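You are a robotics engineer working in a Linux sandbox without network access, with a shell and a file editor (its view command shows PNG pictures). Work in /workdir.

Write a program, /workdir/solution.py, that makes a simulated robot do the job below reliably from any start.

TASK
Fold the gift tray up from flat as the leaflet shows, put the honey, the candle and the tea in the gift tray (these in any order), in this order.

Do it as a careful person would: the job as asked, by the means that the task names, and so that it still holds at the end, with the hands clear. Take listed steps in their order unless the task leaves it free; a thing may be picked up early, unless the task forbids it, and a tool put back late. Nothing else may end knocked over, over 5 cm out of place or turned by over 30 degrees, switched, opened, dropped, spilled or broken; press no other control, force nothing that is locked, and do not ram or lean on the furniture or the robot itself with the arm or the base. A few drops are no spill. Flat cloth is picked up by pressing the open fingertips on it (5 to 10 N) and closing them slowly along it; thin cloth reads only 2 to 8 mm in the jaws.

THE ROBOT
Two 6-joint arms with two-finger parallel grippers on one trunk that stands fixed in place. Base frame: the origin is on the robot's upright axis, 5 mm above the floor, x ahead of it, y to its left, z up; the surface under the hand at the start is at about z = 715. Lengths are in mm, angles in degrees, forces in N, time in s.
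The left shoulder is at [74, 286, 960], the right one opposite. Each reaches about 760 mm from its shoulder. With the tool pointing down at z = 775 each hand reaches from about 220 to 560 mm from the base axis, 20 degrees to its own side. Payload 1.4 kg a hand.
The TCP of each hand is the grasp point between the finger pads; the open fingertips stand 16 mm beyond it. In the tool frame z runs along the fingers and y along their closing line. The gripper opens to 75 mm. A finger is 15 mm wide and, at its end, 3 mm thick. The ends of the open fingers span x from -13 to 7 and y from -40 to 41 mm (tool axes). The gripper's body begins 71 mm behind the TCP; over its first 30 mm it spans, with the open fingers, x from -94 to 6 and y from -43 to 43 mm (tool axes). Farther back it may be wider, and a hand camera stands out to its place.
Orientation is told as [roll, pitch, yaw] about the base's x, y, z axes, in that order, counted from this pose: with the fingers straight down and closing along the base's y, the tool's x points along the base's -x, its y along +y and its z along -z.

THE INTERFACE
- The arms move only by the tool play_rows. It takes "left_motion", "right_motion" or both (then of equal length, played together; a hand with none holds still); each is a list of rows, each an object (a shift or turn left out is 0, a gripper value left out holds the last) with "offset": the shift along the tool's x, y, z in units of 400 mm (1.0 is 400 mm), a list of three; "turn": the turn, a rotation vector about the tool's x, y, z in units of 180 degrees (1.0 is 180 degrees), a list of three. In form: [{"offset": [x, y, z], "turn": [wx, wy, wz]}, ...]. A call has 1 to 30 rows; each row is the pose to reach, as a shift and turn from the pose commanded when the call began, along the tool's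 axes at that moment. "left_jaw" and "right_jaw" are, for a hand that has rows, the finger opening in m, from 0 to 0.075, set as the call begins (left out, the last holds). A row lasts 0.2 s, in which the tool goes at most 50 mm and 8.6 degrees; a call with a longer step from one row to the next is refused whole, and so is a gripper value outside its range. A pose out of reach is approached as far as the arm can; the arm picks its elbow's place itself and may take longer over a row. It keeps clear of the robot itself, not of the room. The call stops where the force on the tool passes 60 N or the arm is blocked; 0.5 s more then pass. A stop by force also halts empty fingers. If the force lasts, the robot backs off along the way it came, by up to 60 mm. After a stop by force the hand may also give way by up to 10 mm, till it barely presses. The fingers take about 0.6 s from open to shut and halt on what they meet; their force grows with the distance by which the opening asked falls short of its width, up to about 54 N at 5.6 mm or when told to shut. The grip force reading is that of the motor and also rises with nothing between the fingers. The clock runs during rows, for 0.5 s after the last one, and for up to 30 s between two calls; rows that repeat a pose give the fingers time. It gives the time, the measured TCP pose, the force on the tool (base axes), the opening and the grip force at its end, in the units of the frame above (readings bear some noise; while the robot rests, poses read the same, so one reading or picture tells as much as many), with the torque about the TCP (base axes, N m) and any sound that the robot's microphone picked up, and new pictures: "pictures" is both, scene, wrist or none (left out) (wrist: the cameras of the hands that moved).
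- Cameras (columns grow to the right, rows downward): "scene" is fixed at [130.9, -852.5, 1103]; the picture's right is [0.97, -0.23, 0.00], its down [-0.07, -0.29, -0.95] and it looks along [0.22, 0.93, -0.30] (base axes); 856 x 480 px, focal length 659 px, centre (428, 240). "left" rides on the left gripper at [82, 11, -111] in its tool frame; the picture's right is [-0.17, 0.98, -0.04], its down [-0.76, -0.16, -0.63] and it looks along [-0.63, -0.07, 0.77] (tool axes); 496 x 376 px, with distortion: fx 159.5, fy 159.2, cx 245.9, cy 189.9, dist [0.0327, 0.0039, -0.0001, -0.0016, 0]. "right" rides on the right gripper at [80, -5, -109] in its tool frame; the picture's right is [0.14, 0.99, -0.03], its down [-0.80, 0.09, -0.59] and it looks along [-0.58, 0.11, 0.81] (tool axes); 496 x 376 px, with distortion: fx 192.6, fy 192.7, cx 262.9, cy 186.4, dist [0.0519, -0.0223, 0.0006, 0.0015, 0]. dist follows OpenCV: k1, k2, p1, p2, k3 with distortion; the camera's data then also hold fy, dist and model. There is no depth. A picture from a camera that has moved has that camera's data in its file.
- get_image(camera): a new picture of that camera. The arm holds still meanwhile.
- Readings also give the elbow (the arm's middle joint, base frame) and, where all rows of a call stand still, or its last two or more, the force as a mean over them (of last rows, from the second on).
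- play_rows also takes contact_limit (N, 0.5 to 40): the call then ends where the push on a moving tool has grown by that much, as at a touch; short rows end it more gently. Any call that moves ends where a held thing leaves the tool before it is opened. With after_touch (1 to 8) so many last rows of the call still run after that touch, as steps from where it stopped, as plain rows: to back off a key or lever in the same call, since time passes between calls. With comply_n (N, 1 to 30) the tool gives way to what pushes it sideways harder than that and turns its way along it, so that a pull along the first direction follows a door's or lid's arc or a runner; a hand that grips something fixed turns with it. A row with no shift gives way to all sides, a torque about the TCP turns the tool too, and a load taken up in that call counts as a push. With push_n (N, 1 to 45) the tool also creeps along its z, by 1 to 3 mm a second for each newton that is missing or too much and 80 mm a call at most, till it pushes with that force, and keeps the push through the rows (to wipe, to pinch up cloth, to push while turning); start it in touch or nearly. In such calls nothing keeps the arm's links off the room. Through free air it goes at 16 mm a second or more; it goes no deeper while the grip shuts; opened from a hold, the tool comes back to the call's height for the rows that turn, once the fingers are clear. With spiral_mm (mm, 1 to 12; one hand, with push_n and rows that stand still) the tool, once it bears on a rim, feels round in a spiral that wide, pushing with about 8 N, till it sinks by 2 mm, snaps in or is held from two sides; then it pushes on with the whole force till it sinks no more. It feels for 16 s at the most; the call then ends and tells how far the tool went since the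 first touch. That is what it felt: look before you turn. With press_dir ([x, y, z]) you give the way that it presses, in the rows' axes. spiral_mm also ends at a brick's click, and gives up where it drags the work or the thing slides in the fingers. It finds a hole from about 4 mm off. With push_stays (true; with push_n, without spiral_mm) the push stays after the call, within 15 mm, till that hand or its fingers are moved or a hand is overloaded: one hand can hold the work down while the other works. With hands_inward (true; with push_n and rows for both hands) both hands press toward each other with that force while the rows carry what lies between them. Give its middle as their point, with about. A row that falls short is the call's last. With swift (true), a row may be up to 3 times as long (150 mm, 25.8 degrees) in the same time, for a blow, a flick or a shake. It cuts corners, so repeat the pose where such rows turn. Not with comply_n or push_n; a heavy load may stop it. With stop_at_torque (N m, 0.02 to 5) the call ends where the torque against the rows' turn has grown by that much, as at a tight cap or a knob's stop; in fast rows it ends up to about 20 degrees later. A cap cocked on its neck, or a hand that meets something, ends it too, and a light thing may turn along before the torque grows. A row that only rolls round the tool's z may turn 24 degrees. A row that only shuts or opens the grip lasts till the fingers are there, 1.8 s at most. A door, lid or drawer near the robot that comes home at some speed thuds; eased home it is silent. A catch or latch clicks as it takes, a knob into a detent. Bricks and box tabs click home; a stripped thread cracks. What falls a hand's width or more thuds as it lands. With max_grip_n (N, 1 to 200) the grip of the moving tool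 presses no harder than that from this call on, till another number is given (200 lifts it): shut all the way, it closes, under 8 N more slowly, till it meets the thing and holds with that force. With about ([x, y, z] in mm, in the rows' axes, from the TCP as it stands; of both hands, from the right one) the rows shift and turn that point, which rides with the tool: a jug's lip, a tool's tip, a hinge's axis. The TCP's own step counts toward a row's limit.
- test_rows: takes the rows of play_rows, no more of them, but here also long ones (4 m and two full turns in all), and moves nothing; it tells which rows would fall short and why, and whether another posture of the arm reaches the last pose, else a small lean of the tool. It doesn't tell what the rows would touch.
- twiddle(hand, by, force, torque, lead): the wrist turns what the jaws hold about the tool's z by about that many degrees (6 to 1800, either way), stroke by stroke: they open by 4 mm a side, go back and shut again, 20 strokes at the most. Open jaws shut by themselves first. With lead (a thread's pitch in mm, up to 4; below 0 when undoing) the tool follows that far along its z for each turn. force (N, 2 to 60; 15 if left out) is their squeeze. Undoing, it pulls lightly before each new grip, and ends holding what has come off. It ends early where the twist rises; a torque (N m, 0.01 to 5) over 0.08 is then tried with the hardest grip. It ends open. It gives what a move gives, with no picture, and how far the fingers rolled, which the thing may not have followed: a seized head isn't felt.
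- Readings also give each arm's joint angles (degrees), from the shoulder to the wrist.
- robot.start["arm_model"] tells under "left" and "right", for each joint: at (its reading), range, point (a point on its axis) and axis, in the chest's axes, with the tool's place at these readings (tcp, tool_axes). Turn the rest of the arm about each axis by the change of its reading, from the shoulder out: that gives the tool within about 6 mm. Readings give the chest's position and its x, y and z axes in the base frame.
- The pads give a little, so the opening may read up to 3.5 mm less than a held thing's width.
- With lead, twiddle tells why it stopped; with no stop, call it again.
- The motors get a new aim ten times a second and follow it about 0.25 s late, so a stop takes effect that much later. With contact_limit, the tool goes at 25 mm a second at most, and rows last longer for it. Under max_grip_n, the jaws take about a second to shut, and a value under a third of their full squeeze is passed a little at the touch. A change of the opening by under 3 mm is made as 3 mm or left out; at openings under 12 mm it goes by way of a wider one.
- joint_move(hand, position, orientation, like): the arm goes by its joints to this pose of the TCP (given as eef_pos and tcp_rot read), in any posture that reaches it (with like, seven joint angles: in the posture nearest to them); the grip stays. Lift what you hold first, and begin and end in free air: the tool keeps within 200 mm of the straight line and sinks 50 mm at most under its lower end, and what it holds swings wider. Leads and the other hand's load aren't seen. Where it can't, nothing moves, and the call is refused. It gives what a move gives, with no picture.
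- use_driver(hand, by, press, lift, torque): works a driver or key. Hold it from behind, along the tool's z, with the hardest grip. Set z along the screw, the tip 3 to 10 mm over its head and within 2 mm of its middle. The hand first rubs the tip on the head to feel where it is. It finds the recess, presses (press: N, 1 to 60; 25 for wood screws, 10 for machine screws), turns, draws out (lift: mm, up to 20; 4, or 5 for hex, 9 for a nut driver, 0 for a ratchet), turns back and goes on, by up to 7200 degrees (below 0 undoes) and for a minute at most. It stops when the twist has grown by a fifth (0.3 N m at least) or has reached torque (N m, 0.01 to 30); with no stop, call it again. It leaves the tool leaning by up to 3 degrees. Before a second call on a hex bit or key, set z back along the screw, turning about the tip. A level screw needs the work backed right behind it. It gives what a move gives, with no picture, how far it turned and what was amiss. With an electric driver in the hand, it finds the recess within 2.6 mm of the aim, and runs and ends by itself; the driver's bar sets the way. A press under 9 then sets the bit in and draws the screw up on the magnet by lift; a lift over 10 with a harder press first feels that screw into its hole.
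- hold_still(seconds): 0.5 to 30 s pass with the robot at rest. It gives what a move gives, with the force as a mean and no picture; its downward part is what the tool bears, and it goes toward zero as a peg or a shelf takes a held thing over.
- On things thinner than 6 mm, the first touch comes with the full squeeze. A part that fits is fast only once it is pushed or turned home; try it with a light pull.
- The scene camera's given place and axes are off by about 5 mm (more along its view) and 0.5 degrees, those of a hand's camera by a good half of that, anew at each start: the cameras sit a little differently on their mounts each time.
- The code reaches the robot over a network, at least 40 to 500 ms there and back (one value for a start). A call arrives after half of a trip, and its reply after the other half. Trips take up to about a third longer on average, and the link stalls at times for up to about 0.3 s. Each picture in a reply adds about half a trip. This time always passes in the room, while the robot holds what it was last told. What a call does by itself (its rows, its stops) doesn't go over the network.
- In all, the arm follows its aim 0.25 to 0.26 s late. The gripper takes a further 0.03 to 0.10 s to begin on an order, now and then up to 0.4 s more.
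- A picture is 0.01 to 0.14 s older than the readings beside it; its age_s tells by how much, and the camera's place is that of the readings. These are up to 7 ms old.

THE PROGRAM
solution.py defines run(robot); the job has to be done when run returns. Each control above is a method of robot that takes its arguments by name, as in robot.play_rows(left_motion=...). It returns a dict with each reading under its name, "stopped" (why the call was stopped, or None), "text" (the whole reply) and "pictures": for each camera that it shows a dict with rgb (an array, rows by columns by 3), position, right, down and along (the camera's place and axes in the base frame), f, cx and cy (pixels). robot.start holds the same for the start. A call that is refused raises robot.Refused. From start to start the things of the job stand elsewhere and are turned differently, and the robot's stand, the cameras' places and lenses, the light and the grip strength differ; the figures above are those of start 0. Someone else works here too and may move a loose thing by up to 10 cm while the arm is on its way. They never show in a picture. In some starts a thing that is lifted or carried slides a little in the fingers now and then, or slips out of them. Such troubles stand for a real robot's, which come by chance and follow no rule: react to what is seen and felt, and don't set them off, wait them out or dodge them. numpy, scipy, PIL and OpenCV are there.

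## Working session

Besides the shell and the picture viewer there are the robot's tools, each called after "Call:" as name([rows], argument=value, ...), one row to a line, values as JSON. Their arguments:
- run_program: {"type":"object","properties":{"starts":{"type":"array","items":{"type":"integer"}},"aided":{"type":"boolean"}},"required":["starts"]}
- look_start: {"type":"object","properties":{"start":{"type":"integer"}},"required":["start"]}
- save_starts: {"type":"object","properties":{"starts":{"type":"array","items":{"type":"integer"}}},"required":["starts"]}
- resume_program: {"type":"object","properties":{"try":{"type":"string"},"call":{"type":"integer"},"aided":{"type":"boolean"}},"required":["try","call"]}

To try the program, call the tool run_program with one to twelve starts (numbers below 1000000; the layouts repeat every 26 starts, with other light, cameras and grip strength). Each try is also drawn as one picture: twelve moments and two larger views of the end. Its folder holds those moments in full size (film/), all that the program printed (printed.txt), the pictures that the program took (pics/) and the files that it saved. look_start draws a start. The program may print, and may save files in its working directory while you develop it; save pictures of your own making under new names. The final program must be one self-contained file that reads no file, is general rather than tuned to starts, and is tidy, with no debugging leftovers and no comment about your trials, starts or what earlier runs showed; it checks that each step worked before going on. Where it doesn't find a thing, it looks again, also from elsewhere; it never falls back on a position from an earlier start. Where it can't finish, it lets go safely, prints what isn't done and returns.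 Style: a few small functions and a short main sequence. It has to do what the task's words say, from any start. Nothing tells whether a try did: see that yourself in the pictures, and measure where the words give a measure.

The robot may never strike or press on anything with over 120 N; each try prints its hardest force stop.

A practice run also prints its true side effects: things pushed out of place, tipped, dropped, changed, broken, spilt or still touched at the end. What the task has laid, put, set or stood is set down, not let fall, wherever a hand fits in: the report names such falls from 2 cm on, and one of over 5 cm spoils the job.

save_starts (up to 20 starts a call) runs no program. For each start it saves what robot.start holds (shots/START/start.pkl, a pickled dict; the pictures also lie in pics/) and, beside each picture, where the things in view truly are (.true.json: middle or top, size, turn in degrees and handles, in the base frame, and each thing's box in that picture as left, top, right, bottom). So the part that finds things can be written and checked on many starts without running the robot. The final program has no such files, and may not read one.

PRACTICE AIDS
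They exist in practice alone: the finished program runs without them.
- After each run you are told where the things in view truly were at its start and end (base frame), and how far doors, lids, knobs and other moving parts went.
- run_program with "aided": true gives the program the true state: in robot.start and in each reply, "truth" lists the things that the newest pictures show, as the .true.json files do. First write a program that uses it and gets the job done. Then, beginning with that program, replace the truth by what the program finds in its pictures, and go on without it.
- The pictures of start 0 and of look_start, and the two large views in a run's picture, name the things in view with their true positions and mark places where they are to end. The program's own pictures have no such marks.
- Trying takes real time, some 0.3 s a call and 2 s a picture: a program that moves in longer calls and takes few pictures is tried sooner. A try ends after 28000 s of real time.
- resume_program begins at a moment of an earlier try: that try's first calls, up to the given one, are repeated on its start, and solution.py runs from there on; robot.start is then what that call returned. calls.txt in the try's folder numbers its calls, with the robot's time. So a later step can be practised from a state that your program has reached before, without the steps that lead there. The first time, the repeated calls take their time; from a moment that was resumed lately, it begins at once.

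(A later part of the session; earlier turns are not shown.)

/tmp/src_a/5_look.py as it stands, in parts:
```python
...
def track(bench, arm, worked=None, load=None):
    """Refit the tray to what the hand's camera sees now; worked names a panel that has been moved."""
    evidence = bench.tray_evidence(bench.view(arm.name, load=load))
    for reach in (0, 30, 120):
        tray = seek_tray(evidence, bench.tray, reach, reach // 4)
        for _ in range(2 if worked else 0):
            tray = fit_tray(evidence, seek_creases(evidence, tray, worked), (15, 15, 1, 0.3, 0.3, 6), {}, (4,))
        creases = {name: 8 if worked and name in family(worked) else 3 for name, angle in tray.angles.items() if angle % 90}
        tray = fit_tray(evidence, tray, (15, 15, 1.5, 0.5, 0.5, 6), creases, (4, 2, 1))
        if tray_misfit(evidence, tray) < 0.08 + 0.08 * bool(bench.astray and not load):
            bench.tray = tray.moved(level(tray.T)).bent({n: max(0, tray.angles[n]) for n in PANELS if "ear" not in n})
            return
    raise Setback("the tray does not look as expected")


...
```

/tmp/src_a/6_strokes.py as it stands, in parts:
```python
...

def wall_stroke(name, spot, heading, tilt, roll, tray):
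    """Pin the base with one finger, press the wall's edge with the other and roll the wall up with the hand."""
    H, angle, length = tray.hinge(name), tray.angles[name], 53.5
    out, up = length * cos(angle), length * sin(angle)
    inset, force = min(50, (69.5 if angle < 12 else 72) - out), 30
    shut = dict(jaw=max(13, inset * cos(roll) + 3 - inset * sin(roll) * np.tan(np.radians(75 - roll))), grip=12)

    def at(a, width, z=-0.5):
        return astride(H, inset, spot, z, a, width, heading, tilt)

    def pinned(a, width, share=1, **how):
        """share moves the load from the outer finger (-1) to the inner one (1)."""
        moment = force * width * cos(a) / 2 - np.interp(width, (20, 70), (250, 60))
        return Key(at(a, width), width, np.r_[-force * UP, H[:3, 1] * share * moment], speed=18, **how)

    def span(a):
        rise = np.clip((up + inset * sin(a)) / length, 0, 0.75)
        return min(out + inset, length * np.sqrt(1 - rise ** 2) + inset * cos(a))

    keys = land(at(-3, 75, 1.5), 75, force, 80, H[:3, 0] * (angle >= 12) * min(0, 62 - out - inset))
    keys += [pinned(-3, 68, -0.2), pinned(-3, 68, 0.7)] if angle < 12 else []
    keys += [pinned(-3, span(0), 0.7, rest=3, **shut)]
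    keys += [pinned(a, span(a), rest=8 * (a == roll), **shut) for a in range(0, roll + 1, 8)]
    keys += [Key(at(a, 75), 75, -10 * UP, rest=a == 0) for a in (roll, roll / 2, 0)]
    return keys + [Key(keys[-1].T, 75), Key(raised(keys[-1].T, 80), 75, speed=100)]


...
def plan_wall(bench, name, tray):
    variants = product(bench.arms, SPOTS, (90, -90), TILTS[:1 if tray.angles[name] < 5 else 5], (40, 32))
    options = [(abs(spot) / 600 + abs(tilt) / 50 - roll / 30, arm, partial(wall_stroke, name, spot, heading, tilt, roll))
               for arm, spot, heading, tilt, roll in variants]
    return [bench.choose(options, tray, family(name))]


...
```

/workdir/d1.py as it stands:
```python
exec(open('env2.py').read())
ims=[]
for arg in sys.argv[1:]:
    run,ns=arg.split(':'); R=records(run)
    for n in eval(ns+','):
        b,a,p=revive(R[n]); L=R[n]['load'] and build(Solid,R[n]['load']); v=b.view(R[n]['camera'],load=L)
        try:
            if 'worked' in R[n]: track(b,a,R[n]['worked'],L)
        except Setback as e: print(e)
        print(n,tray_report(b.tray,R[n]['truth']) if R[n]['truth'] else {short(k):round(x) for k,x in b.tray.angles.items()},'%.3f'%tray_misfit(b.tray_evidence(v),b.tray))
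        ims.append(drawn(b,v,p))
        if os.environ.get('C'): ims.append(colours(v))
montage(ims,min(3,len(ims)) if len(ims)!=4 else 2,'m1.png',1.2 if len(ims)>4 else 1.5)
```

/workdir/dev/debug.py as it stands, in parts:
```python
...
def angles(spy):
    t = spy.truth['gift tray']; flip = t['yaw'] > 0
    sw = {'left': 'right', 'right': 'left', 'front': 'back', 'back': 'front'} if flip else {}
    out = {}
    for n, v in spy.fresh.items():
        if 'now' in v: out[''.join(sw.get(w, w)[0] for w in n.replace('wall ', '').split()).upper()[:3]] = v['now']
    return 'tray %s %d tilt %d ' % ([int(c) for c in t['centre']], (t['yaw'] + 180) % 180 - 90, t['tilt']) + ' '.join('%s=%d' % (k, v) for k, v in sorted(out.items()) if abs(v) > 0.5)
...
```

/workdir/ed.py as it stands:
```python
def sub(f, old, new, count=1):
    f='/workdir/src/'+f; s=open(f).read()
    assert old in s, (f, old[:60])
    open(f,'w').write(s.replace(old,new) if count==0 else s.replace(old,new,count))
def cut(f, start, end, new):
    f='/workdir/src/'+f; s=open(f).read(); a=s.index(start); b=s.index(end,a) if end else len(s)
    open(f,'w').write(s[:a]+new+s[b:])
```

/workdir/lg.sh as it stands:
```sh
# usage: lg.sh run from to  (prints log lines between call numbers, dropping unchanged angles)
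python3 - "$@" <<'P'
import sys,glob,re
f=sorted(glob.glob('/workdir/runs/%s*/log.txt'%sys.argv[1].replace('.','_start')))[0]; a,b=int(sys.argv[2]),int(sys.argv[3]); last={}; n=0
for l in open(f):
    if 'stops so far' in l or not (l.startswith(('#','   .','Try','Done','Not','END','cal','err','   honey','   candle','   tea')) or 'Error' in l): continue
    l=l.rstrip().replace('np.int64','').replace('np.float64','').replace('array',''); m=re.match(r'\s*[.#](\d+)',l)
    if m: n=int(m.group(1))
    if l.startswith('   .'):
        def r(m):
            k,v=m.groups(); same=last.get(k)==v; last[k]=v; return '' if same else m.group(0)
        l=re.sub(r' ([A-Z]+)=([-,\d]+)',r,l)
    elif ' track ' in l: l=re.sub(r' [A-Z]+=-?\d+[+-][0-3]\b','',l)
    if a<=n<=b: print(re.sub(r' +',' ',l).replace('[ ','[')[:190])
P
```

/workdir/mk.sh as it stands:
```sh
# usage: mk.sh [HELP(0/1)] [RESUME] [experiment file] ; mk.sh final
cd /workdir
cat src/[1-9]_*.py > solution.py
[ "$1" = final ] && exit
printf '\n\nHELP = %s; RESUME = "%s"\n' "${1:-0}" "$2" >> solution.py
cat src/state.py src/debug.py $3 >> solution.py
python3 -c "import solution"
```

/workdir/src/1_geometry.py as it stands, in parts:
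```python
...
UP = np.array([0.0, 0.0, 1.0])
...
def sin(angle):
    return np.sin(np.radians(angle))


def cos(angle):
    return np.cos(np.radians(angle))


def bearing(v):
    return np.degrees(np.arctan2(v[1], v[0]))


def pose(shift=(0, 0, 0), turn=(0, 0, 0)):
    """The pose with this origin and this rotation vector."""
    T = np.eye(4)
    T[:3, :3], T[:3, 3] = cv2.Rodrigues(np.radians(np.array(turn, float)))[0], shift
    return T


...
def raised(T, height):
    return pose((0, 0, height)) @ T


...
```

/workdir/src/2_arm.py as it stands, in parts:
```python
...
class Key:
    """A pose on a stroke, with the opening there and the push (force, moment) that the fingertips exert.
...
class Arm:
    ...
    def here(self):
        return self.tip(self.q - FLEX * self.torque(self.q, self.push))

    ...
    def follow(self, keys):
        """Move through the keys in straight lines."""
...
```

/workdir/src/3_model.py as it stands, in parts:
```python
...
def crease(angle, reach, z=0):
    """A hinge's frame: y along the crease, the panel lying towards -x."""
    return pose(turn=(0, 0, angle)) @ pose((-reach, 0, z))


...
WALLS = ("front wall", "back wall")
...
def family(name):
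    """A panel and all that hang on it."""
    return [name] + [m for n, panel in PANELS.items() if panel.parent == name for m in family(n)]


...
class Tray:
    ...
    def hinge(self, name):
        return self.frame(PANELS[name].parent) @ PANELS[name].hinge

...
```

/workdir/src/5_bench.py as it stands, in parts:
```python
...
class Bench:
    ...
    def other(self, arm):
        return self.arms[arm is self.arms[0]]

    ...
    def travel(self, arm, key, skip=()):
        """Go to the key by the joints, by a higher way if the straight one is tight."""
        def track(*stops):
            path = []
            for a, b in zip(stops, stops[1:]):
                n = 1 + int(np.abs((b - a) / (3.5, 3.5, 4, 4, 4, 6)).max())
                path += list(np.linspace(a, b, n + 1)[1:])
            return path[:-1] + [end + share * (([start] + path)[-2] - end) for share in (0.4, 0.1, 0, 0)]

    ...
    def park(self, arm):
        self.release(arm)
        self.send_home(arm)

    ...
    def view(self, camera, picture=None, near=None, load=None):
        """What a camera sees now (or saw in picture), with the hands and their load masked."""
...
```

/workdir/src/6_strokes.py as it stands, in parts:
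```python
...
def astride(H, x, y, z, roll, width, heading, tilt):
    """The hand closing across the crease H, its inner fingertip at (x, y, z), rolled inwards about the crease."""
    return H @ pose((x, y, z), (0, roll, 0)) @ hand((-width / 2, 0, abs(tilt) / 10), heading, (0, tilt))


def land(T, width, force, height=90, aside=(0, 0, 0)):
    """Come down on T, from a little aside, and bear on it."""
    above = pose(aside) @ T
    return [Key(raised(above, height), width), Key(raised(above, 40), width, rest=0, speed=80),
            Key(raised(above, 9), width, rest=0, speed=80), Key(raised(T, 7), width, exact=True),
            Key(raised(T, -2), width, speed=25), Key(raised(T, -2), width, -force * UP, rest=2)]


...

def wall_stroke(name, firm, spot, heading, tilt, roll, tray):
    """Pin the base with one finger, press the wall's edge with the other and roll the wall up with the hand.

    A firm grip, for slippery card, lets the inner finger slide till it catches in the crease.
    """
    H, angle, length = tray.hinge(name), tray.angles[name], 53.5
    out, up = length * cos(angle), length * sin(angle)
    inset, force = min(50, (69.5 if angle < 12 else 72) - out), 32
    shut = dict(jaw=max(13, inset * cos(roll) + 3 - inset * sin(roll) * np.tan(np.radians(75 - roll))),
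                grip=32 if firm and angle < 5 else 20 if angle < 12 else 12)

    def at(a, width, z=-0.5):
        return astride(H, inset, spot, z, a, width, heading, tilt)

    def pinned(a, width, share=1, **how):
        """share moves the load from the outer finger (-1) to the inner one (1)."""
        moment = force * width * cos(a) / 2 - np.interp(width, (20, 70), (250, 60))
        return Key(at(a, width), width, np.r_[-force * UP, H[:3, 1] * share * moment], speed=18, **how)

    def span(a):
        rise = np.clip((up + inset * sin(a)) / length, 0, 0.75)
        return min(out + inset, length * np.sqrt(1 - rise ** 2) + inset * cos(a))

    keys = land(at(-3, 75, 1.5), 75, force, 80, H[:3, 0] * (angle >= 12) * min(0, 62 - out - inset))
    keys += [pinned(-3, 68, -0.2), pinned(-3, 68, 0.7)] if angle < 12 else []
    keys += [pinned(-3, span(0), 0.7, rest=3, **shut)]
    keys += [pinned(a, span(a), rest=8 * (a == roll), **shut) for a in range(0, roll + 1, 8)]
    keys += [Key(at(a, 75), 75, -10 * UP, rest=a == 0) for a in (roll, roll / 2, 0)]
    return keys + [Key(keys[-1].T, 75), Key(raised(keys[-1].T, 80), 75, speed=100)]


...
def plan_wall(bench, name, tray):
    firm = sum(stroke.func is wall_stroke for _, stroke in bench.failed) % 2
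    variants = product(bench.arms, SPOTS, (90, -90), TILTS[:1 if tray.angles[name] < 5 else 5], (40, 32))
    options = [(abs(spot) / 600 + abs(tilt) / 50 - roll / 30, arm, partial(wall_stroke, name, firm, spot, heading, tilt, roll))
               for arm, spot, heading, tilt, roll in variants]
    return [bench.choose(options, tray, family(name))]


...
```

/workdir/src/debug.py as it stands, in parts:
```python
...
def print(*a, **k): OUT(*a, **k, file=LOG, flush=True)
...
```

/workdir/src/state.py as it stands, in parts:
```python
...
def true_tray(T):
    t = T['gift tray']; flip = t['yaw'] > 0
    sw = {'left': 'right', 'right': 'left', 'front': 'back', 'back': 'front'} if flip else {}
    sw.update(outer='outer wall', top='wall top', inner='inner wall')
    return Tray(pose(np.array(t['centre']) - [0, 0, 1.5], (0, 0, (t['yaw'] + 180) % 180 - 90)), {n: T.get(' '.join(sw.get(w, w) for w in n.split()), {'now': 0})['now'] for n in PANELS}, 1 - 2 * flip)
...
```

View /workdir/m1.png

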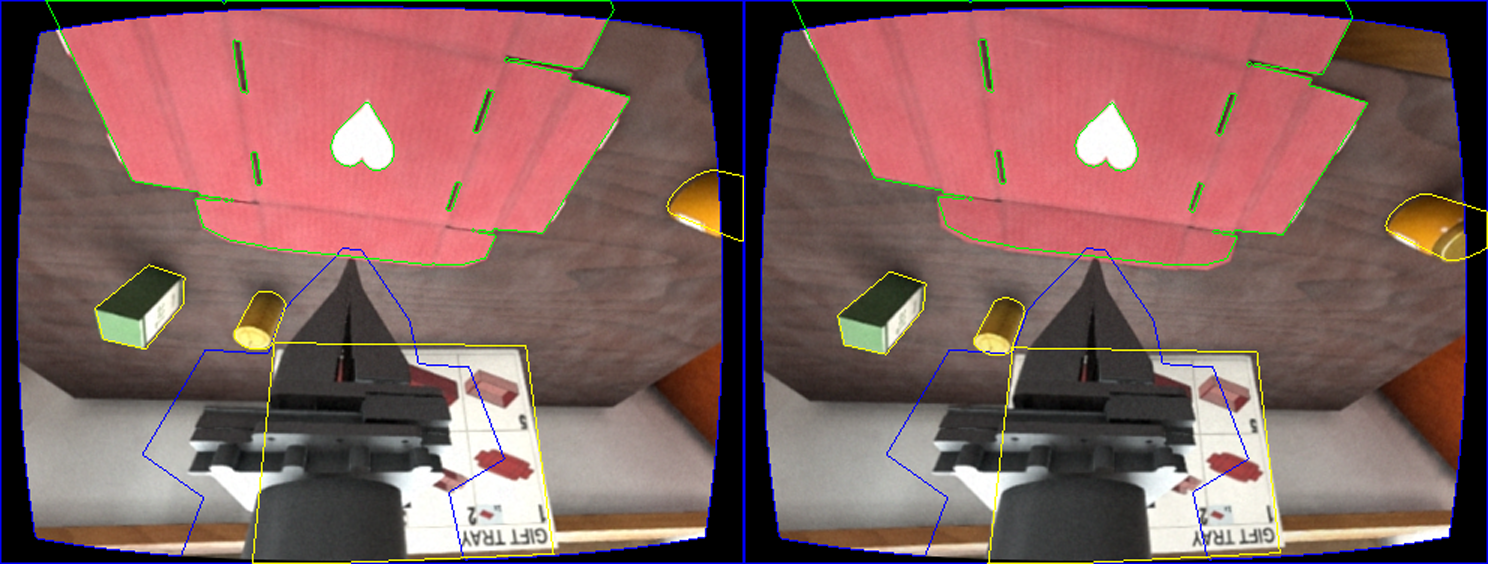

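```bash
cd /workdir && python3 - <<'E'
from ed import *
sub('5_look.py','''        creases = {name: 8 if worked and name in family(worked) else 3 for name, angle in tray.angles.items() if angle % 90}
''','''        creases = {name: 8 if worked and name in family(worked) else 3
                   for name, angle in tray.angles.items() if angle % 90 or name == worked and name in WALLS}
''')
E
python3 d1.py 080:62,81,100,167,186,204,221 077.12:62 077.14:62,87
```

```text
62 (340,-119,-15) d[ 0.9 -0.9  0.9] 0.7 tilt0  0.002
81 (324,-115,-14) d[ 1.6 -0.9  1.8] 1.0 tilt0 BW=7-4 0.001
100 (309,-108,-14) d[ 1.4 -1.5  1.7] 1.5 tilt0 BW=19-6 0.001
167 (382,-39,0) d[-0.1 -0.8  0. ] 1.0 tilt0 FW=0+4 BW=67+1 0.002
186 (380,-38,0) d[-0.4 -0.5 -0. ] 0.6 tilt0 FW=0+2 BW=67+1 0.002
204 (394,-33,0) d[-1.  -0.4  0.6] 0.8 tilt0 FW=11+0 BW=67+1 0.002
221 (406,-33,0) d[-0.7 -0.6  0.7] 1.1 tilt0 FW=27-1 BW=67+1 0.002
62 (411,-2,23) d[ 2.7  0.1 -0.8] 0.5 tilt0 FW=2+1 0.002
62 (384,-151,-5) d[0.5 1.5 0.3] 1.2 tilt0 BW=10-2 0.002Traceback (most recent call last):
  File "/workdir/d1.py", line 6, in <module>
    b,a,p=revive(R[n]); L=R[n]['load'] and build(Solid,R[n]['load']); v=b.view(R[n]['camera'],load=L)
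                 ~^^^
KeyError: 87
```

```bash
cd /workdir && python3 - <<'E'
from ed import *
sub('6_strokes.py','grip=32 if firm and angle < 5 else 20 if angle < 12 else 12)','grip=12 if angle >= 12 else 32 if firm else 20)')
E
cp exp.py dev/exp_walls.py; cat > exp.py <<'E'

def experiment(b):
    name = WHICH
    _, arm, stroke = plan_wall(b, name, b.tray)[0]
    b.park(b.other(arm))
    for grip, tilt, yaw, first in TRIALS:
        b.travel(arm, stroke(b.tray)[0]); track(b, arm); force = 32
        _, _, spot, heading, _, roll = stroke.args; H = b.tray.hinge(name); inset = 14 if not yaw else 10
        def at(a, width, z=-0.5): return astride(H, inset, spot, z, a, width * cos(yaw), heading + yaw, tilt)
        def pinned(a, width, share=1, **how):
            moment = force * width * cos(a) / 2 - np.interp(width, (20, 70), (250, 60))
            return Key(at(a, width), width, np.r_[-force * UP, (H @ pose(turn=(0, 0, yaw)))[:3, 1] * share * moment], speed=18, **how)
        shut = dict(jaw=50, grip=grip)
        arm.follow(land(at(-3, 75, 1.5), 75, force, 80) + [pinned(-3, 68, first, rest=3, **shut), pinned(-3, 68, 0.7, rest=2, **shut)])
        out = []
        for a in np.arange(-1.5, 11, 1.5):
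            arm.follow([pinned(a, 68, rest=1, **shut)])
            W = true_tray(b.robot.truth).angles[name]; out.append('%.1f(%d,%d)' % (W, round(arm.width), round(arm.squeeze)))
            if arm.width < 60: break
        print('#%d TRIAL' % b.robot.n, grip, tilt, yaw, first, *out)
        arm.follow([Key(at(0, 75), 75, -10 * UP), Key(at(0, 75), 75), Key(raised(at(0, 75), 80), 75)])
        b.tray.angles[name] = 0
WHICH = 'back wall'; TRIALS = [(12, 0, 0, 0.3), (12, 0, 0, -0.2), (12, 10, 0, 0.3), (12, -10, 0, 0.3), (12, 0, 12, 0.3), (12, 0, -12, 0.3), (7, 0, 0, 0.3), (16, 0, 0, 0.3)]
E
sh mk.sh 0 077_start13/s43 exp.py
```

```text
(no output)
```

Call:
resume_program(try="077_start13", call=43, aided=true)

```text
start 13: the program ran to its end; ended at 314 s after 167 calls; force stops 0; side effects: none; picture: runs/081_start13/film.png
truly, at the start (base frame, mm): gift tray middle [333.0, -120.0, 723.0], turned -105.0 degrees; honey middle [413.0, 233.0, 752.0], turned 98.0 degrees; gift tray inside top [337.0, -121.0, 724.0], turned -105.0 degrees; candle middle [504.0, -275.0, 755.0], turned 85.0 degrees; tea middle [456.0, -394.0, 760.0], turned -35.0 degrees; gift tray right back ear middle [389.0, -269.0, 723.0], turned to 0.0 degrees (shut 90.0, open 0.0); gift tray right inner wall middle [285.0, -303.0, 723.0], turned to 0.0 degrees (shut 90.0, open 0.0); gift tray left front ear middle [277.0, 28.0, 723.0], turned to 0.0 degrees (shut 90.0, open 0.0); gift tray right wall top middle [293.0, -275.0, 723.0], turned to 0.0 degrees (shut 90.0, open 0.0); gift tray right outer wall middle [300.0, -246.0, 723.0], turned to 0.0 degrees (shut 90.0, open 0.0); gift tray left outer wall middle [366.0, 6.0, 723.0], turned to 0.0 degrees (shut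 90.0, open 0.0); gift tray left wall top middle [373.0, 35.0, 723.0], turned to 0.0 degrees (shut 90.0, open 0.0); gift tray front wall middle [243.0, -97.0, 723.0], turned to 0.0 degrees (shut 90.0, open 0.0); gift tray left inner wall middle [381.0, 63.0, 723.0], turned to 0.0 degrees (shut 90.0, open 0.0); gift tray back wall middle [423.0, -144.0, 723.0], turned to 0.0 degrees (shut 90.0, open 0.0); gift tray left back ear middle [454.0, -18.0, 723.0], turned to 0.0 degrees (shut 90.0, open 0.0)
truly, at the end (base frame, mm): gift tray middle [357.0, -112.0, 723.0], turned -104.0 degrees; honey middle [413.0, 233.0, 752.0], turned 98.0 degrees; gift tray inside top [361.0, -113.0, 724.0], turned -104.0 degrees; candle middle [504.0, -275.0, 755.0], turned 85.0 degrees; tea middle [456.0, -394.0, 760.0], turned -35.0 degrees; gift tray back wall middle [448.0, -135.0, 723.0], turned to 0.1 degrees (shut 90.0, open 0.0); gift tray right back ear middle [415.0, -260.0, 723.0], turned to 0.0 degrees (shut 90.0, open 0.0); gift tray left back ear middle [478.0, -9.0, 723.0], turned to 0.0 degrees (shut 90.0, open 0.0); gift tray right outer wall middle [326.0, -238.0, 723.0], turned to 0.1 degrees (shut 90.0, open 0.0); gift tray left outer wall middle [389.0, 14.0, 723.0], turned to 0.0 degrees (shut 90.0, open 0.0); gift tray front wall middle [267.0, -90.0, 723.0], turned to 0.0 degrees (shut 90.0, open 0.0); gift tray left wall top middle [396.0, 43.0, 723.0], turned to -0.0 degrees (shut 90.0, open 0.0); gift tray left inner wall middle [403.0, 71.0, 723.0], turned to -0.0 degrees (shut 90.0, open 0.0); gift tray right front ear middle [237.0, -216.0, 723.0], turned to 0.0 degrees (shut 90.0, open 0.0); gift tray left front ear middle [300.0, 36.0, 723.0], turned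 to 0.0 degrees (shut 90.0, open 0.0); leaflet middle [724.0, -104.0, 841.0], turned -98.0 degrees
truly, parts that move: gift tray right back ear turns from 90 (shut) to 0 (open) degrees: 0 at the start, 0 to 0 on the way, 0 at the end; gift tray right inner wall turns from 90 (shut) to 0 (open) degrees: 0 at the start, 0 to 0 on the way, 0 at the end; gift tray left front ear turns from 90 (shut) to 0 (open) degrees: 0 at the start, 0 to 0 on the way, 0 at the end; gift tray right wall top turns from 90 (shut) to 0 (open) degrees: 0 at the start, 0 to 0 on the way, 0 at the end; gift tray right outer wall turns from 90 (shut) to 0 (open) degrees: 0 at the start, 0 to 0.1 on the way, 0.1 at the end; gift tray left outer wall turns from 90 (shut) to 0 (open) degrees: 0 at the start, 0 to 0 on the way, 0 at the end; gift tray left wall top turns from 90 (shut) to 0 (open) degrees: 0 at the start, 0 to 0 on the way, -0 at the end; gift tray front wall turns from 90 (shut) to 0 (open) degrees: 0 at the start, 0 to 0 on the way, 0 at the end
END calls 210 time 313.6 cpu 2
```

```bash
cd /workdir && grep TRIAL runs/081*/log.txt
```

```text
#62 TRIAL 12 0 0 0.3 2.1(66,15) 3.9(66,15) 5.7(66,14) 7.6(66,13) 9.6(66,13) 11.1(66,12) 12.7(66,12) 0.0(50,0)
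#84 TRIAL 12 0 0 -0.2 2.1(64,12) 3.8(63,12) 5.4(63,11) 7.2(63,11) 9.1(63,10) 10.9(63,10) 12.5(63,8) 0.0(51,0)
#105 TRIAL 12 10 0 0.3 1.5(66,14) 3.0(66,14) 5.3(66,13) 6.7(66,13) 9.0(66,12) 11.1(66,12) 12.1(66,11) 0.0(50,0)
#128 TRIAL 12 -10 0 0.3 1.1(65,11) 2.6(65,10) 4.1(65,10) 5.8(65,10) 7.6(65,9) 9.6(65,9) 11.0(65,8) 12.8(65,7) 0.1(49,0)
#147 TRIAL 12 0 12 0.3 1.7(64,12) 3.0(64,10) 4.8(63,10) 6.2(63,9) 0.4(52,0)
#168 TRIAL 12 0 -12 0.3 2.5(65,15) 3.8(65,14) 5.6(65,14) 7.2(65,13) 8.6(64,12) 9.4(64,12) 0.0(49,0)
#186 TRIAL 7 0 0 0.3 2.1(68,6) 3.7(68,6) 5.7(68,6) 7.3(68,6) 0.2(51,0)
#207 TRIAL 16 0 0 0.3 1.7(67,15) 3.6(67,14) 5.5(67,14) 7.1(67,14) 9.2(66,12) 11.1(66,12) 12.3(66,11) 0.1(53,0)
```

```bash
cd /workdir && cat > exp.py <<'E'

def experiment(b):
    name = WHICH
    _, arm, stroke = plan_wall(b, name, b.tray)[0]
    b.park(b.other(arm))
    for inset, seq, rolls in TRIALS:
        b.travel(arm, stroke(b.tray)[0]); track(b, arm); force = 32
        _, _, spot, heading, tilt, roll = stroke.args; H = b.tray.hinge(name); w = 52 + inset
        def at(a, width, z=-0.5): return astride(H, inset, spot, z, a, width, heading, tilt)
        def pinned(a, width, share=1, **how):
            moment = force * width * cos(a) / 2 - np.interp(width, (20, 70), (250, 60)) * 0
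            return Key(at(a, width), width, np.r_[-force * UP, H[:3, 1] * share * moment], speed=18, **how)
        arm.follow(land(at(-3, min(75, w + 8), 1.5), min(75, w + 8), force, 80))
        out = []
        for a, share, grip in [(-3, *s) for s in seq] + [(a, 1, seq[-1][1]) for a in rolls]:
            arm.follow([pinned(a, w, share, rest=3, jaw=30 if grip else w, grip=grip or 200)])
            W = true_tray(b.robot.truth).angles[name]; out.append('%.1f(%.1f,%d)' % (W, arm.width, round(arm.squeeze)))
            if arm.width < 40: break
        print('#%d TRIAL' % b.robot.n, inset, seq, *out)
        arm.follow([Key(at(0, 75), 75, -10 * UP), Key(at(0, 75), 75), Key(raised(at(0, 75), 80), 75)])
        b.tray.angles[name] = 0
WHICH = 'back wall'; TRIALS = [(14, [(-0.2, 0), (-0.2, 20), (-0.2, 26), (-0.2, 32)], ()), (14, [(-0.6, 0), (-0.6, 20), (-0.6, 26), (-0.6, 32)], ()), (14, [(0.3, 0), (0.3, 20), (0.3, 26), (0.3, 32), (0.3, 40)], ()),
  (6, [(-0.2, 0), (-0.2, 20), (-0.2, 26), (-0.2, 32)], ()), (6, [(-0.6, 0), (-0.6, 20), (-0.2, 20), (0.7, 20)], (0, 3, 6)), (6, [(-0.2, 0), (-0.2, 28), (0.7, 20)], range(0, 41, 4))]
E
sh mk.sh 0 077_start13/s43 exp.py
```

```text
(no output)
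```

Call:
resume_program(try="077_start13", call=43, aided=true)

```text
start 13: the program ran to its end; ended at 260 s after 103 calls; force stops 0; side effects: none; picture: runs/082_start13/film.png
truly, at the start (base frame, mm): gift tray middle [333.0, -120.0, 723.0], turned -105.0 degrees; honey middle [413.0, 233.0, 752.0], turned 98.0 degrees; gift tray inside top [337.0, -121.0, 724.0], turned -105.0 degrees; candle middle [504.0, -275.0, 755.0], turned 85.0 degrees; tea middle [456.0, -394.0, 760.0], turned -35.0 degrees; gift tray right back ear middle [389.0, -269.0, 723.0], turned to 0.0 degrees (shut 90.0, open 0.0); gift tray right inner wall middle [285.0, -303.0, 723.0], turned to 0.0 degrees (shut 90.0, open 0.0); gift tray left front ear middle [277.0, 28.0, 723.0], turned to 0.0 degrees (shut 90.0, open 0.0); gift tray right wall top middle [293.0, -275.0, 723.0], turned to 0.0 degrees (shut 90.0, open 0.0); gift tray right outer wall middle [300.0, -246.0, 723.0], turned to 0.0 degrees (shut 90.0, open 0.0); gift tray left outer wall middle [366.0, 6.0, 723.0], turned to 0.0 degrees (shut 90.0, open 0.0); gift tray left wall top middle [373.0, 35.0, 723.0], turned to 0.0 degrees (shut 90.0, open 0.0); gift tray front wall middle [243.0, -97.0, 723.0], turned to 0.0 degrees (shut 90.0, open 0.0); gift tray left inner wall middle [381.0, 63.0, 723.0], turned to 0.0 degrees (shut 90.0, open 0.0); gift tray back wall middle [423.0, -144.0, 723.0], turned to 0.0 degrees (shut 90.0, open 0.0); gift tray left back ear middle [454.0, -18.0, 723.0], turned to 0.0 degrees (shut 90.0, open 0.0)
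truly, at the end (base frame, mm): gift tray middle [325.0, -111.0, 723.0], turned -103.0 degrees; honey middle [413.0, 233.0, 752.0], turned 98.0 degrees; gift tray inside top [329.0, -112.0, 724.0], turned -103.0 degrees; candle middle [504.0, -275.0, 755.0], turned 85.0 degrees; tea middle [456.0, -394.0, 760.0], turned -35.0 degrees; gift tray back wall middle [416.0, -132.0, 725.0], turned to 5.2 degrees (shut 90.0, open 0.0); gift tray right back ear middle [386.0, -258.0, 725.0], turned to 0.2 degrees (shut 90.0, open 0.0); gift tray left back ear middle [444.0, -5.0, 725.0], turned to 0.1 degrees (shut 90.0, open 0.0); gift tray right outer wall middle [296.0, -238.0, 723.0], turned to 0.3 degrees (shut 90.0, open 0.0); gift tray left outer wall middle [355.0, 16.0, 723.0], turned to 0.1 degrees (shut 90.0, open 0.0); gift tray left wall top middle [361.0, 45.0, 723.0], turned to -0.0 degrees (shut 90.0, open 0.0); gift tray front wall middle [235.0, -90.0, 723.0], turned to 0.0 degrees (shut 90.0, open 0.0); gift tray left inner wall middle [368.0, 73.0, 723.0], turned to -0.0 degrees (shut 90.0, open 0.0); gift tray right front ear middle [207.0, -217.0, 723.0], turned to 0.1 degrees (shut 90.0, open 0.0); gift tray left front ear middle [265.0, 36.0, 723.0], turned to 0.0 degrees (shut 90.0, open 0.0); leaflet middle [724.0, -104.0, 841.0], turned -98.0 degrees
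truly, parts that move: gift tray right back ear turns from 90 (shut) to 0 (open) degrees: 0 at the start, 0 to 0.2 on the way, 0.2 at the end; gift tray right inner wall turns from 90 (shut) to 0 (open) degrees: 0 at the start, 0 to 0 on the way, 0 at the end; gift tray left front ear turns from 90 (shut) to 0 (open) degrees: 0 at the start, 0 to 0.1 on the way, 0 at the end; gift tray right wall top turns from 90 (shut) to 0 (open) degrees: 0 at the start, 0 to 0 on the way, 0 at the end; gift tray right outer wall turns from 90 (shut) to 0 (open) degrees: 0 at the start, 0 to 0.4 on the way, 0.3 at the end; gift tray left outer wall turns from 90 (shut) to 0 (open) degrees: 0 at the start, 0 to 0.2 on the way, 0.1 at the end; gift tray left wall top turns from 90 (shut) to 0 (open) degrees: 0 at the start, 0 to 0 on the way, -0 at the end; gift tray front wall turns from 90 (shut) to 0 (open) degrees: 0 at the start, 0 to 0 on the way, 0 at the end
END calls 146 time 260.1 cpu 1
```

```bash
cd /workdir && grep TRIAL runs/082*/log.txt
```

```text
#56 TRIAL 14 [(-0.2, 0), (-0.2, 20), (-0.2, 26), (-0.2, 32)] 0.2(67.7,12) 0.2(67.5,16) 0.2(67.4,22) 0.2(67.2,33)
#71 TRIAL 14 [(-0.6, 0), (-0.6, 20), (-0.6, 26), (-0.6, 32)] 0.1(67.6,6) 0.1(67.3,16) 0.1(67.2,22) 0.1(62.8,31)
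#88 TRIAL 14 [(0.3, 0), (0.3, 20), (0.3, 26), (0.3, 32), (0.3, 40)] 0.1(66.2,0) 0.1(64.7,16) 0.1(64.6,22) 1.0(49.1,33) 1.3(45.5,33)
#104 TRIAL 6 [(-0.2, 0), (-0.2, 20), (-0.2, 26), (-0.2, 32)] 0.3(59.4,7) 0.1(59.1,16) 0.1(59.0,22) 0.1(58.8,33)
#122 TRIAL 6 [(-0.6, 0), (-0.6, 20), (-0.2, 20), (0.7, 20)] 0.1(59.5,8) 0.1(59.1,16) 0.2(59.1,16) 0.2(59.1,16) 4.1(58.9,17) 7.5(58.7,16) 10.4(58.6,16)
#143 TRIAL 6 [(-0.2, 0), (-0.2, 28), (0.7, 20)] 0.2(59.5,7) 0.3(59.0,26) 0.3(59.0,23) 3.7(58.8,22) 8.3(58.6,21) 12.9(58.3,19) 16.9(58.1,17) 20.8(57.8,15) 5.2(33.6,0)
```

```bash
cd /workdir && python3 - <<'E'
from ed import *
sub('6_strokes.py','''def wall_stroke(name, firm, spot, heading, tilt, roll, tray):''','''def wall_stroke(name, spot, heading, tilt, roll, tray):''')
sub('6_strokes.py','''    A firm grip, for slippery card, lets the inner finger slide till it catches in the crease.
''','''    A flat wall is pinned right at its crease: only so does its edge stay square to the very tip of the pad.
''')
sub('6_strokes.py','''    firm = sum(stroke.func is wall_stroke for _, stroke in bench.failed) % 2
''','')
sub('6_strokes.py','wall_stroke, name, firm, spot','wall_stroke, name, spot')
sub('6_strokes.py','''    out, up = length * cos(angle), length * sin(angle)
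    inset, force = min(50, (69.5 if angle < 12 else 72) - out), 32
''','''    out, up, flat = length * cos(angle), length * sin(angle), angle < 10
    inset, force = 1 if flat else min(50, 72 - out), 32
''')
sub('6_strokes.py','grip=12 if angle >= 12 else 32 if firm else 20)','grip=20 if flat else 12)')
sub('6_strokes.py','''    keys = land(at(-3, 75, 1.5), 75, force, 80, H[:3, 0] * (angle >= 12) * min(0, 62 - out - inset))
    keys += [pinned(-3, 68, -0.2), pinned(-3, 68, 0.7)] if angle < 12 else []
''','''    if flat:
        keys = land(at(-3, 62, 1.5), 62, force, 80) + [pinned(-3, 55, -0.2, rest=3, **shut)]
    else:
        keys = land(at(-3, 75, 1.5), 75, force, 80, H[:3, 0] * min(0, 62 - out - inset))
''')
E
cp exp.py dev/exp_wall3.py; sh mk.sh 0 077_start13/s43 dev/exp_walls.py
cat > lws.sh <<'E'
sh lg.sh "$@" | awk '{ if ($1 ~ /^\./) { if (match($0,/F \[[-0-9]+ [-0-9]+ (1[5-9]|[2-9][0-9])\]/) && $0 !~ /g 0\.[0-9] \(.*\)$/ || $0 ~ /[A-Z]=/) print } else if ($0 !~ /STEP/ && ($0 !~ /track/ || $0 ~ /=/)) print }' | cut -c1-130
E
```

```text
(no output)
```

Call:
resume_program(try="077_start13", call=43, aided=true)

```text
start 13: the program ran to its end; ended at 575 s after 225 calls; force stops 0; side effects: none; picture: runs/083_start13/film.png
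truly, at the start (base frame, mm): gift tray middle [333.0, -120.0, 723.0], turned -105.0 degrees; honey middle [413.0, 233.0, 752.0], turned 98.0 degrees; gift tray inside top [337.0, -121.0, 724.0], turned -105.0 degrees; candle middle [504.0, -275.0, 755.0], turned 85.0 degrees; tea middle [456.0, -394.0, 760.0], turned -35.0 degrees; gift tray right back ear middle [389.0, -269.0, 723.0], turned to 0.0 degrees (shut 90.0, open 0.0); gift tray right inner wall middle [285.0, -303.0, 723.0], turned to 0.0 degrees (shut 90.0, open 0.0); gift tray left front ear middle [277.0, 28.0, 723.0], turned to 0.0 degrees (shut 90.0, open 0.0); gift tray right wall top middle [293.0, -275.0, 723.0], turned to 0.0 degrees (shut 90.0, open 0.0); gift tray right outer wall middle [300.0, -246.0, 723.0], turned to 0.0 degrees (shut 90.0, open 0.0); gift tray left outer wall middle [366.0, 6.0, 723.0], turned to 0.0 degrees (shut 90.0, open 0.0); gift tray left wall top middle [373.0, 35.0, 723.0], turned to 0.0 degrees (shut 90.0, open 0.0); gift tray front wall middle [243.0, -97.0, 723.0], turned to 0.0 degrees (shut 90.0, open 0.0); gift tray left inner wall middle [381.0, 63.0, 723.0], turned to 0.0 degrees (shut 90.0, open 0.0); gift tray back wall middle [423.0, -144.0, 723.0], turned to 0.0 degrees (shut 90.0, open 0.0); gift tray left back ear middle [454.0, -18.0, 723.0], turned to 0.0 degrees (shut 90.0, open 0.0)
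truly, at the end (base frame, mm): gift tray middle [373.0, -25.0, 723.0], turned -90.0 degrees; honey middle [413.0, 233.0, 752.0], turned 98.0 degrees; gift tray inside top [377.0, -25.0, 724.0], turned -90.0 degrees; candle middle [504.0, -275.0, 755.0], turned 85.0 degrees; tea middle [456.0, -394.0, 760.0], turned -35.0 degrees; gift tray front wall middle [279.0, -25.0, 723.0], turned to 0.3 degrees (shut 90.0, open 0.0); gift tray back wall middle [447.0, -25.0, 748.0], turned to 73.1 degrees (shut 90.0, open 0.0); gift tray right outer wall middle [373.0, -155.0, 723.0], turned to 0.3 degrees (shut 90.0, open 0.0); gift tray left outer wall middle [372.0, 105.0, 723.0], turned to 0.3 degrees (shut 90.0, open 0.0); gift tray right front ear middle [281.0, -155.0, 723.0], turned to 1.2 degrees (shut 90.0, open 0.0); gift tray right back ear middle [447.0, -154.0, 747.0], turned to -0.3 degrees (shut 90.0, open 0.0); gift tray left front ear middle [280.0, 104.0, 723.0], turned to 0.2 degrees (shut 90.0, open 0.0); gift tray left back ear middle [446.0, 104.0, 747.0], turned to -0.4 degrees (shut 90.0, open 0.0); gift tray right wall top middle [373.0, -185.0, 723.0], turned to -0.0 degrees (shut 90.0, open 0.0); gift tray left wall top middle [372.0, 135.0, 723.0], turned to -0.1 degrees (shut 90.0, open 0.0); gift tray right inner wall middle [373.0, -214.0, 723.0], turned to -0.0 degrees (shut 90.0, open 0.0)
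truly, parts that move: gift tray right back ear turns from 90 (shut) to 0 (open) degrees: 0 at the start, -0.3 to 0 on the way, -0.3 at the end; gift tray right inner wall turns from 90 (shut) to 0 (open) degrees: 0 at the start, 0 to 0 on the way, -0 at the end; gift tray left front ear turns from 90 (shut) to 0 (open) degrees: 0 at the start, 0 to 0.2 on the way, 0.2 at the end; gift tray right wall top turns from 90 (shut) to 0 (open) degrees: 0 at the start, 0 to 0 on the way, -0 at the end; gift tray right outer wall turns from 90 (shut) to 0 (open) degrees: 0 at the start, 0 to 0.5 on the way, 0.3 at the end; gift tray left outer wall turns from 90 (shut) to 0 (open) degrees: 0 at the start, 0 to 0.3 on the way, 0.3 at the end; gift tray left wall top turns from 90 (shut) to 0 (open) degrees: 0 at the start, -0.1 to 0 on the way, -0.1 at the end; gift tray front wall turns from 90 (shut) to 0 (open) degrees: 0 at the start, 0 to 0.4 on the way, 0.3 at the end
END calls 268 time 574.1 cpu 19
```

```bash
cd /workdir && sh lws.sh 083 0 500
```

```text
#43 t80 PLAN 1.0 r wall_stroke ['back wall', 0, -90, 0, 40]
 .53 r [97 5 4] err [4 5 5] F [3 -1 32] w 54.1 g 16.2 (335,-121,-15)
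 .54 r [97 5 4] err [5 5 5] F [2 1 30] w 54.0 g 16.5 (335,-121,-15)
 .56 r [76 0 7] err [-10 1 -12] F [-1 0 31] w 13.1 g 0.0 (335,-120,-15) BW=5
#61 t117 PLAN 1.0 r wall_stroke ['back wall', 35, -90, 0, 40]
 .71 r [95 -32 3] err [2 3 4] F [4 1 30] w 53.4 g 16.3 (334,-120,-15)
 .72 r [96 -32 4] err [3 3 4] F [3 0 30] w 53.3 g 16.4 (334,-120,-15)
 .74 r [87 -36 18] err [1 -1 0] F [2 -2 34] w 49.2 g 16.8 (334,-119,-15) BW=47
 .75 r [105 -33 1] err [2 2 0] F [-2 0 10] w 74.9 g 0.1 (331,-119,-15) BW=20
#79 track (331,-119,-15) d[0.2 0.4 0.6] 1.9 tilt0 BW=20-4
#79 t157 PLAN 1.0 r wall_stroke ['back wall', 35, -90, 0, 40]
 .88 r [87 -30 4] err [6 5 5] F [1 0 30] w 68.4 g 11.6 (333,-119,-15)
 .90 r [74 -30 18] err [6 5 -2] F [6 -1 29] w 45.9 g 10.1 (322,-112,-14) BW=64
 .91 r [89 -32 2] err [7 3 1] F [-1 -2 10] w 74.8 g 0.0 (316,-111,-14) BW=32
#95 track (316,-111,-14) d[1.4 -1. 0.7] 1.1 tilt0 BW=32+7
#95 t192 PLAN 1.0 r wall_stroke ['back wall', -35, -90, 0, 40]
 .104 r [78 41 4] err [3 6 5] F [0 -1 31] w 61.8 g 5.7 (318,-112,-14) BW=44
 .106 r [56 35 7] err [-4 0 -13] F [1 0 28] w 12.8 g 3.8 (319,-112,-14) BW=134
 .107 r [82 38 1] err [6 3 0] F [-1 -1 9] w 74.8 g 0.1 (311,-109,-14) BW=74
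#111 t228 PLAN 1.0 r grip_stroke ['back wall', 70, -90, 0]
 .119 r [72 -70 39] err [-1 0 1] F [0 0 0] w 2.4 g 19.8 (308,-110,-13) BW=79
 .121 r [145 40 39] err [1 0 1] F [-3 -4 1] w 50.0 g 0.1 (388,-33,-2) BW=74
#126 t260 PLAN 1.0 r wall_stroke ['front wall', 0, 90, 0, 32]
 .136 r [-94 1 0] err [-1 1 0] F [-4 -1 34] w 50.7 g 14.9 (385,-33,-2)
 .137 r [-95 -1 -1] err [-2 -1 0] F [-4 -1 33] w 50.3 g 16.7 (385,-33,-2)
#144 t297 PLAN 0.8 r wall_stroke ['front wall', -70, 90, 0, 40]
 .154 r [-93 -68 -1] err [0 2 -1] F [-4 0 33] w 52.0 g 17.1 (383,-31,-2)
 .155 r [-94 -70 -1] err [-1 0 -1] F [-3 0 33] w 52.0 g 16.6 (383,-31,-2)
 .157 r [-76 -63 7] err [10 7 -11] F [0 0 33] w 11.9 g 0.0 (379,-31,-2) BW=73
#162 t336 PLAN 1.0 l wall_stroke ['front wall', 35, -90, 0, 32]
 .172 l [-95 34 2] err [-2 -1 2] F [-5 0 36] w 50.9 g 15.7 (383,-34,-3)
 .173 l [-95 34 2] err [-2 -1 2] F [-1 -2 36] w 50.2 g 16.1 (383,-34,-3)
#180 t377 PLAN 1.0 r wall_stroke ['front wall', -35, 90, 0, 32]
 .191 r [-95 -34 -1] err [-2 1 0] F [-6 0 35] w 50.6 g 16.5 (378,-34,-2)
 .192 r [-96 -36 -1] err [-4 -1 -1] F [-3 -1 34] w 50.5 g 16.0 (379,-34,-2)
#199 t419 PLAN 1.0 l wall_stroke ['front wall', 70, -90, 0, 32]
 .208 l [-95 71 0] err [-2 1 1] F [-6 -2 34] w 52.4 g 16.1 (376,-32,-3)
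 .209 l [-95 71 1] err [-2 1 1] F [-4 -2 36] w 52.2 g 16.4 (376,-32,-3)
#216 t459 PLAN 1.0 r wall_stroke ['front wall', -70, 90, 0, 32]
 .225 r [-95 -72 -1] err [-2 -2 0] F [-5 -1 35] w 50.2 g 16.2 (375,-36,-3)
 .226 r [-95 -73 -1] err [-3 -3 0] F [-3 0 35] w 50.1 g 16.8 (375,-36,-3)
#233 t498 PLAN 0.7 r wall_stroke ['front wall', -35, 90, 0, 40]
 .242 r [-93 -34 -1] err [0 1 0] F [-4 -1 34] w 51.9 g 16.5 (373,-33,-3)
 .243 r [-94 -35 -1] err [-1 0 0] F [-3 -1 33] w 51.9 g 16.0 (373,-33,-3)
#250 t535 PLAN 1.0 r wall_stroke ['front wall', -70, 90, 0, 40]
 .260 r [-94 -70 -1] err [-1 0 -1] F [-6 -2 34] w 50.5 g 16.7 (372,-29,-1)
 .261 r [-94 -70 -1] err [-1 0 -1] F [-3 0 32] w 50.2 g 16.3 (372,-29,-1)
 .264 r [-108 -73 1] err [-5 -3 0] F [0 2 7] w 74.7 g 0.1 (371,-26,0) RFE=1
END calls 268 time 574.1 cpu 19
```

```bash
cd /workdir && sh lg.sh 083 126 143 | cut -c1-120; cat > exp.py <<'E'

def experiment(b):
    name = WHICH
    _, arm, stroke = plan_wall(b, name, b.tray)[0]
    b.park(b.other(arm))
    for inset, seq, rolls in TRIALS:
        b.travel(arm, stroke(b.tray)[0]); track(b, arm); force = 32
        _, spot, heading, tilt, roll = stroke.args; H = b.tray.hinge(name); w = 52 + inset
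        def at(a, width, z=-0.5): return astride(H, inset, spot, z, a, width, heading, tilt)
        def pinned(a, width, share=1, **how):
            moment = force * width * cos(a) / 2 - np.interp(width, (20, 70), (250, 60)) * 0
            return Key(at(a, width), width, np.r_[-force * UP, H[:3, 1] * share * moment], speed=18, **how)
        arm.follow(land(at(-3, min(75, w + 8), 1.5), min(75, w + 8), force, 80))
        out = []
        for a, share, grip in [(-3, *s) for s in seq] + [(a, 1, seq[-1][1]) for a in rolls]:
            arm.follow([pinned(a, w, share, rest=2, jaw=40 if grip else w, grip=grip or 200)])
            W = true_tray(b.robot.truth).angles[name]; T = inv(H) @ arm.here(); out.append('%.1f>%.1f(%.1f,%d)' % (bearing((-T[2,2],-T[0,2])), W, arm.width, round(arm.squeeze)))
            if a in (0, 4) or share == 0.7: b.view(arm.name)
            if arm.width < 45: break
        print('#%d TRIAL' % b.robot.n, inset, seq, *out)
        arm.follow([Key(at(0, 75), 75, -10 * UP), Key(at(0, 75), 75), Key(raised(at(0, 75), 80), 75)])
        b.tray.angles[name] = 0
S = [(-0.2, 20), (0.7, 20)]
WHICH = 'front wall'; TRIALS = [(1, S, (-2, -1, 0, 2)), (5, S, (-2, -1, 0, 2, 4, 6)), (9, S, (-2, -1, 0, 2, 4, 6)), (16, S, (-2, -1, 0, 2, 4, 6)), (8, S, range(-2, 33, 2))]
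E
sh mk.sh 0 083_start13/s126 exp.py
```

```text
#126 track (388,-33,-2) d[0.3 0.8 -0.1] 1.2 tilt0
#126 t260 STEP front wall
#126 t260 PLAN 1.0 r wall_stroke ['front wall', 0, 90, 0, 32]
 .127 r [-96 0 80] err [0 0 -1] F [-1 -3 1] w 62.3 g 0.0 (388,-33,-2)
#128 track (388,-33,-2) d[-1. 3.4 1.3] 1.9 tilt0
 .129 r [-97 -2 80] err [0 -2 -2] F [-1 -1 -2] w 62.3 g 0.1 (388,-33,-2)
 .130 r [-97 -2 6] err [-1 -2 -3] F [-1 0 2] w 62.3 g 0.0 (388,-33,-2)
 .131 r [-97 0 6] err [0 0 -3] F [3 2 -1] w 62.3 g 0.1 (388,-33,-2)
 .132 r [-97 -2 7] err [-1 -2 -1] F [2 2 -2] w 62.3 g 0.0 (388,-33,-2)
 .133 r [-97 -2 8] err [0 -2 0] F [0 1 -2] w 62.3 g 0.0 (388,-33,-2)
 .134 r [-98 -2 0] err [-1 -1 1] F [1 -1 1] w 62.3 g 0.0 (388,-33,-2)
 .135 r [-98 0 -1] err [-2 0 0] F [3 0 36] w 61.8 g 0.0 (388,-33,-2)
 .136 r [-94 1 0] err [-1 1 0] F [-4 -1 34] w 50.7 g 14.9 (385,-33,-2)
 .137 r [-95 -1 -1] err [-2 -1 0] F [-4 -1 33] w 50.3 g 16.7 (385,-33,-2)
 .139 r [-77 4 8] err [11 4 -7] F [-1 -2 32] w 10.9 g 0.0 (380,-31,-1)
 .140 r [-107 1 2] err [-4 1 1] F [0 0 5] w 74.8 g 0.1 (385,-32,-2)
 .141 r [-105 3 2] err [-2 3 1] F [0 -1 -2] w 74.9 g 0.0 (385,-32,-2)
 .142 r [-105 1 85] err [-2 1 4] F [0 0 -2] w 74.9 g 0.0 (385,-32,-2)
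 .143 r [-34 -2 129] err [0 -2 -1] F [-4 -2 -1] w 0.0 g 41.9 (385,-32,-2)
```

Call:
resume_program(try="083_start13", call=126, aided=true)

```text
start 13: the program ran to its end; ended at 413 s after 113 calls; force stops 0; side effects: none; picture: runs/084_start13/film.png
truly, at the start (base frame, mm): gift tray middle [333.0, -120.0, 723.0], turned -105.0 degrees; honey middle [413.0, 233.0, 752.0], turned 98.0 degrees; gift tray inside top [337.0, -121.0, 724.0], turned -105.0 degrees; candle middle [504.0, -275.0, 755.0], turned 85.0 degrees; tea middle [456.0, -394.0, 760.0], turned -35.0 degrees; gift tray right back ear middle [389.0, -269.0, 723.0], turned to 0.0 degrees (shut 90.0, open 0.0); gift tray right inner wall middle [285.0, -303.0, 723.0], turned to 0.0 degrees (shut 90.0, open 0.0); gift tray left front ear middle [277.0, 28.0, 723.0], turned to 0.0 degrees (shut 90.0, open 0.0); gift tray right wall top middle [293.0, -275.0, 723.0], turned to 0.0 degrees (shut 90.0, open 0.0); gift tray right outer wall middle [300.0, -246.0, 723.0], turned to 0.0 degrees (shut 90.0, open 0.0); gift tray left outer wall middle [366.0, 6.0, 723.0], turned to 0.0 degrees (shut 90.0, open 0.0); gift tray left wall top middle [373.0, 35.0, 723.0], turned to 0.0 degrees (shut 90.0, open 0.0); gift tray front wall middle [243.0, -97.0, 723.0], turned to 0.0 degrees (shut 90.0, open 0.0); gift tray left inner wall middle [381.0, 63.0, 723.0], turned to 0.0 degrees (shut 90.0, open 0.0); gift tray back wall middle [423.0, -144.0, 723.0], turned to 0.0 degrees (shut 90.0, open 0.0); gift tray left back ear middle [454.0, -18.0, 723.0], turned to 0.0 degrees (shut 90.0, open 0.0)
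truly, at the end (base frame, mm): gift tray middle [392.0, -24.0, 723.0], turned -94.0 degrees; honey middle [413.0, 233.0, 752.0], turned 98.0 degrees; gift tray inside top [396.0, -24.0, 724.0], turned -94.0 degrees; candle middle [504.0, -275.0, 755.0], turned 85.0 degrees; tea middle [456.0, -394.0, 760.0], turned -35.0 degrees; gift tray front wall middle [299.0, -18.0, 724.0], turned to 3.5 degrees (shut 90.0, open 0.0); gift tray left front ear middle [309.0, 111.0, 724.0], turned to 0.0 degrees (shut 90.0, open 0.0); gift tray right front ear middle [291.0, -147.0, 724.0], turned to 0.5 degrees (shut 90.0, open 0.0); gift tray back wall middle [465.0, -29.0, 748.0], turned to 73.9 degrees (shut 90.0, open 0.0); gift tray left outer wall middle [400.0, 106.0, 723.0], turned to 0.1 degrees (shut 90.0, open 0.0); gift tray right outer wall middle [383.0, -154.0, 723.0], turned to 0.3 degrees (shut 90.0, open 0.0); gift tray left wall top middle [402.0, 136.0, 723.0], turned to -0.0 degrees (shut 90.0, open 0.0); gift tray left back ear middle [474.0, 100.0, 747.0], turned to -0.3 degrees (shut 90.0, open 0.0); gift tray left inner wall middle [404.0, 165.0, 723.0], turned to -0.0 degrees (shut 90.0, open 0.0); leaflet middle [724.0, -104.0, 841.0], turned -98.0 degrees
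truly, parts that move: gift tray right back ear turns from 90 (shut) to 0 (open) degrees: 0 at the start, -0.3 to 0 on the way, -0.3 at the end; gift tray right inner wall turns from 90 (shut) to 0 (open) degrees: 0 at the start, 0 to 0 on the way, -0 at the end; gift tray left front ear turns from 90 (shut) to 0 (open) degrees: 0 at the start, 0 to 0 on the way, 0 at the end; gift tray right wall top turns from 90 (shut) to 0 (open) degrees: 0 at the start, 0 to 0 on the way, 0 at the end; gift tray right outer wall turns from 90 (shut) to 0 (open) degrees: 0 at the start, 0 to 0.5 on the way, 0.3 at the end; gift tray left outer wall turns from 90 (shut) to 0 (open) degrees: 0 at the start, 0 to 0.2 on the way, 0.1 at the end; gift tray left wall top turns from 90 (shut) to 0 (open) degrees: 0 at the start, 0 to 0 on the way, -0 at the end; gift tray front wall turns from 90 (shut) to 0 (open) degrees: 0 at the start, 0 to 18.5 on the way, 3.5 at the end
END calls 239 time 412.4 cpu 2
```

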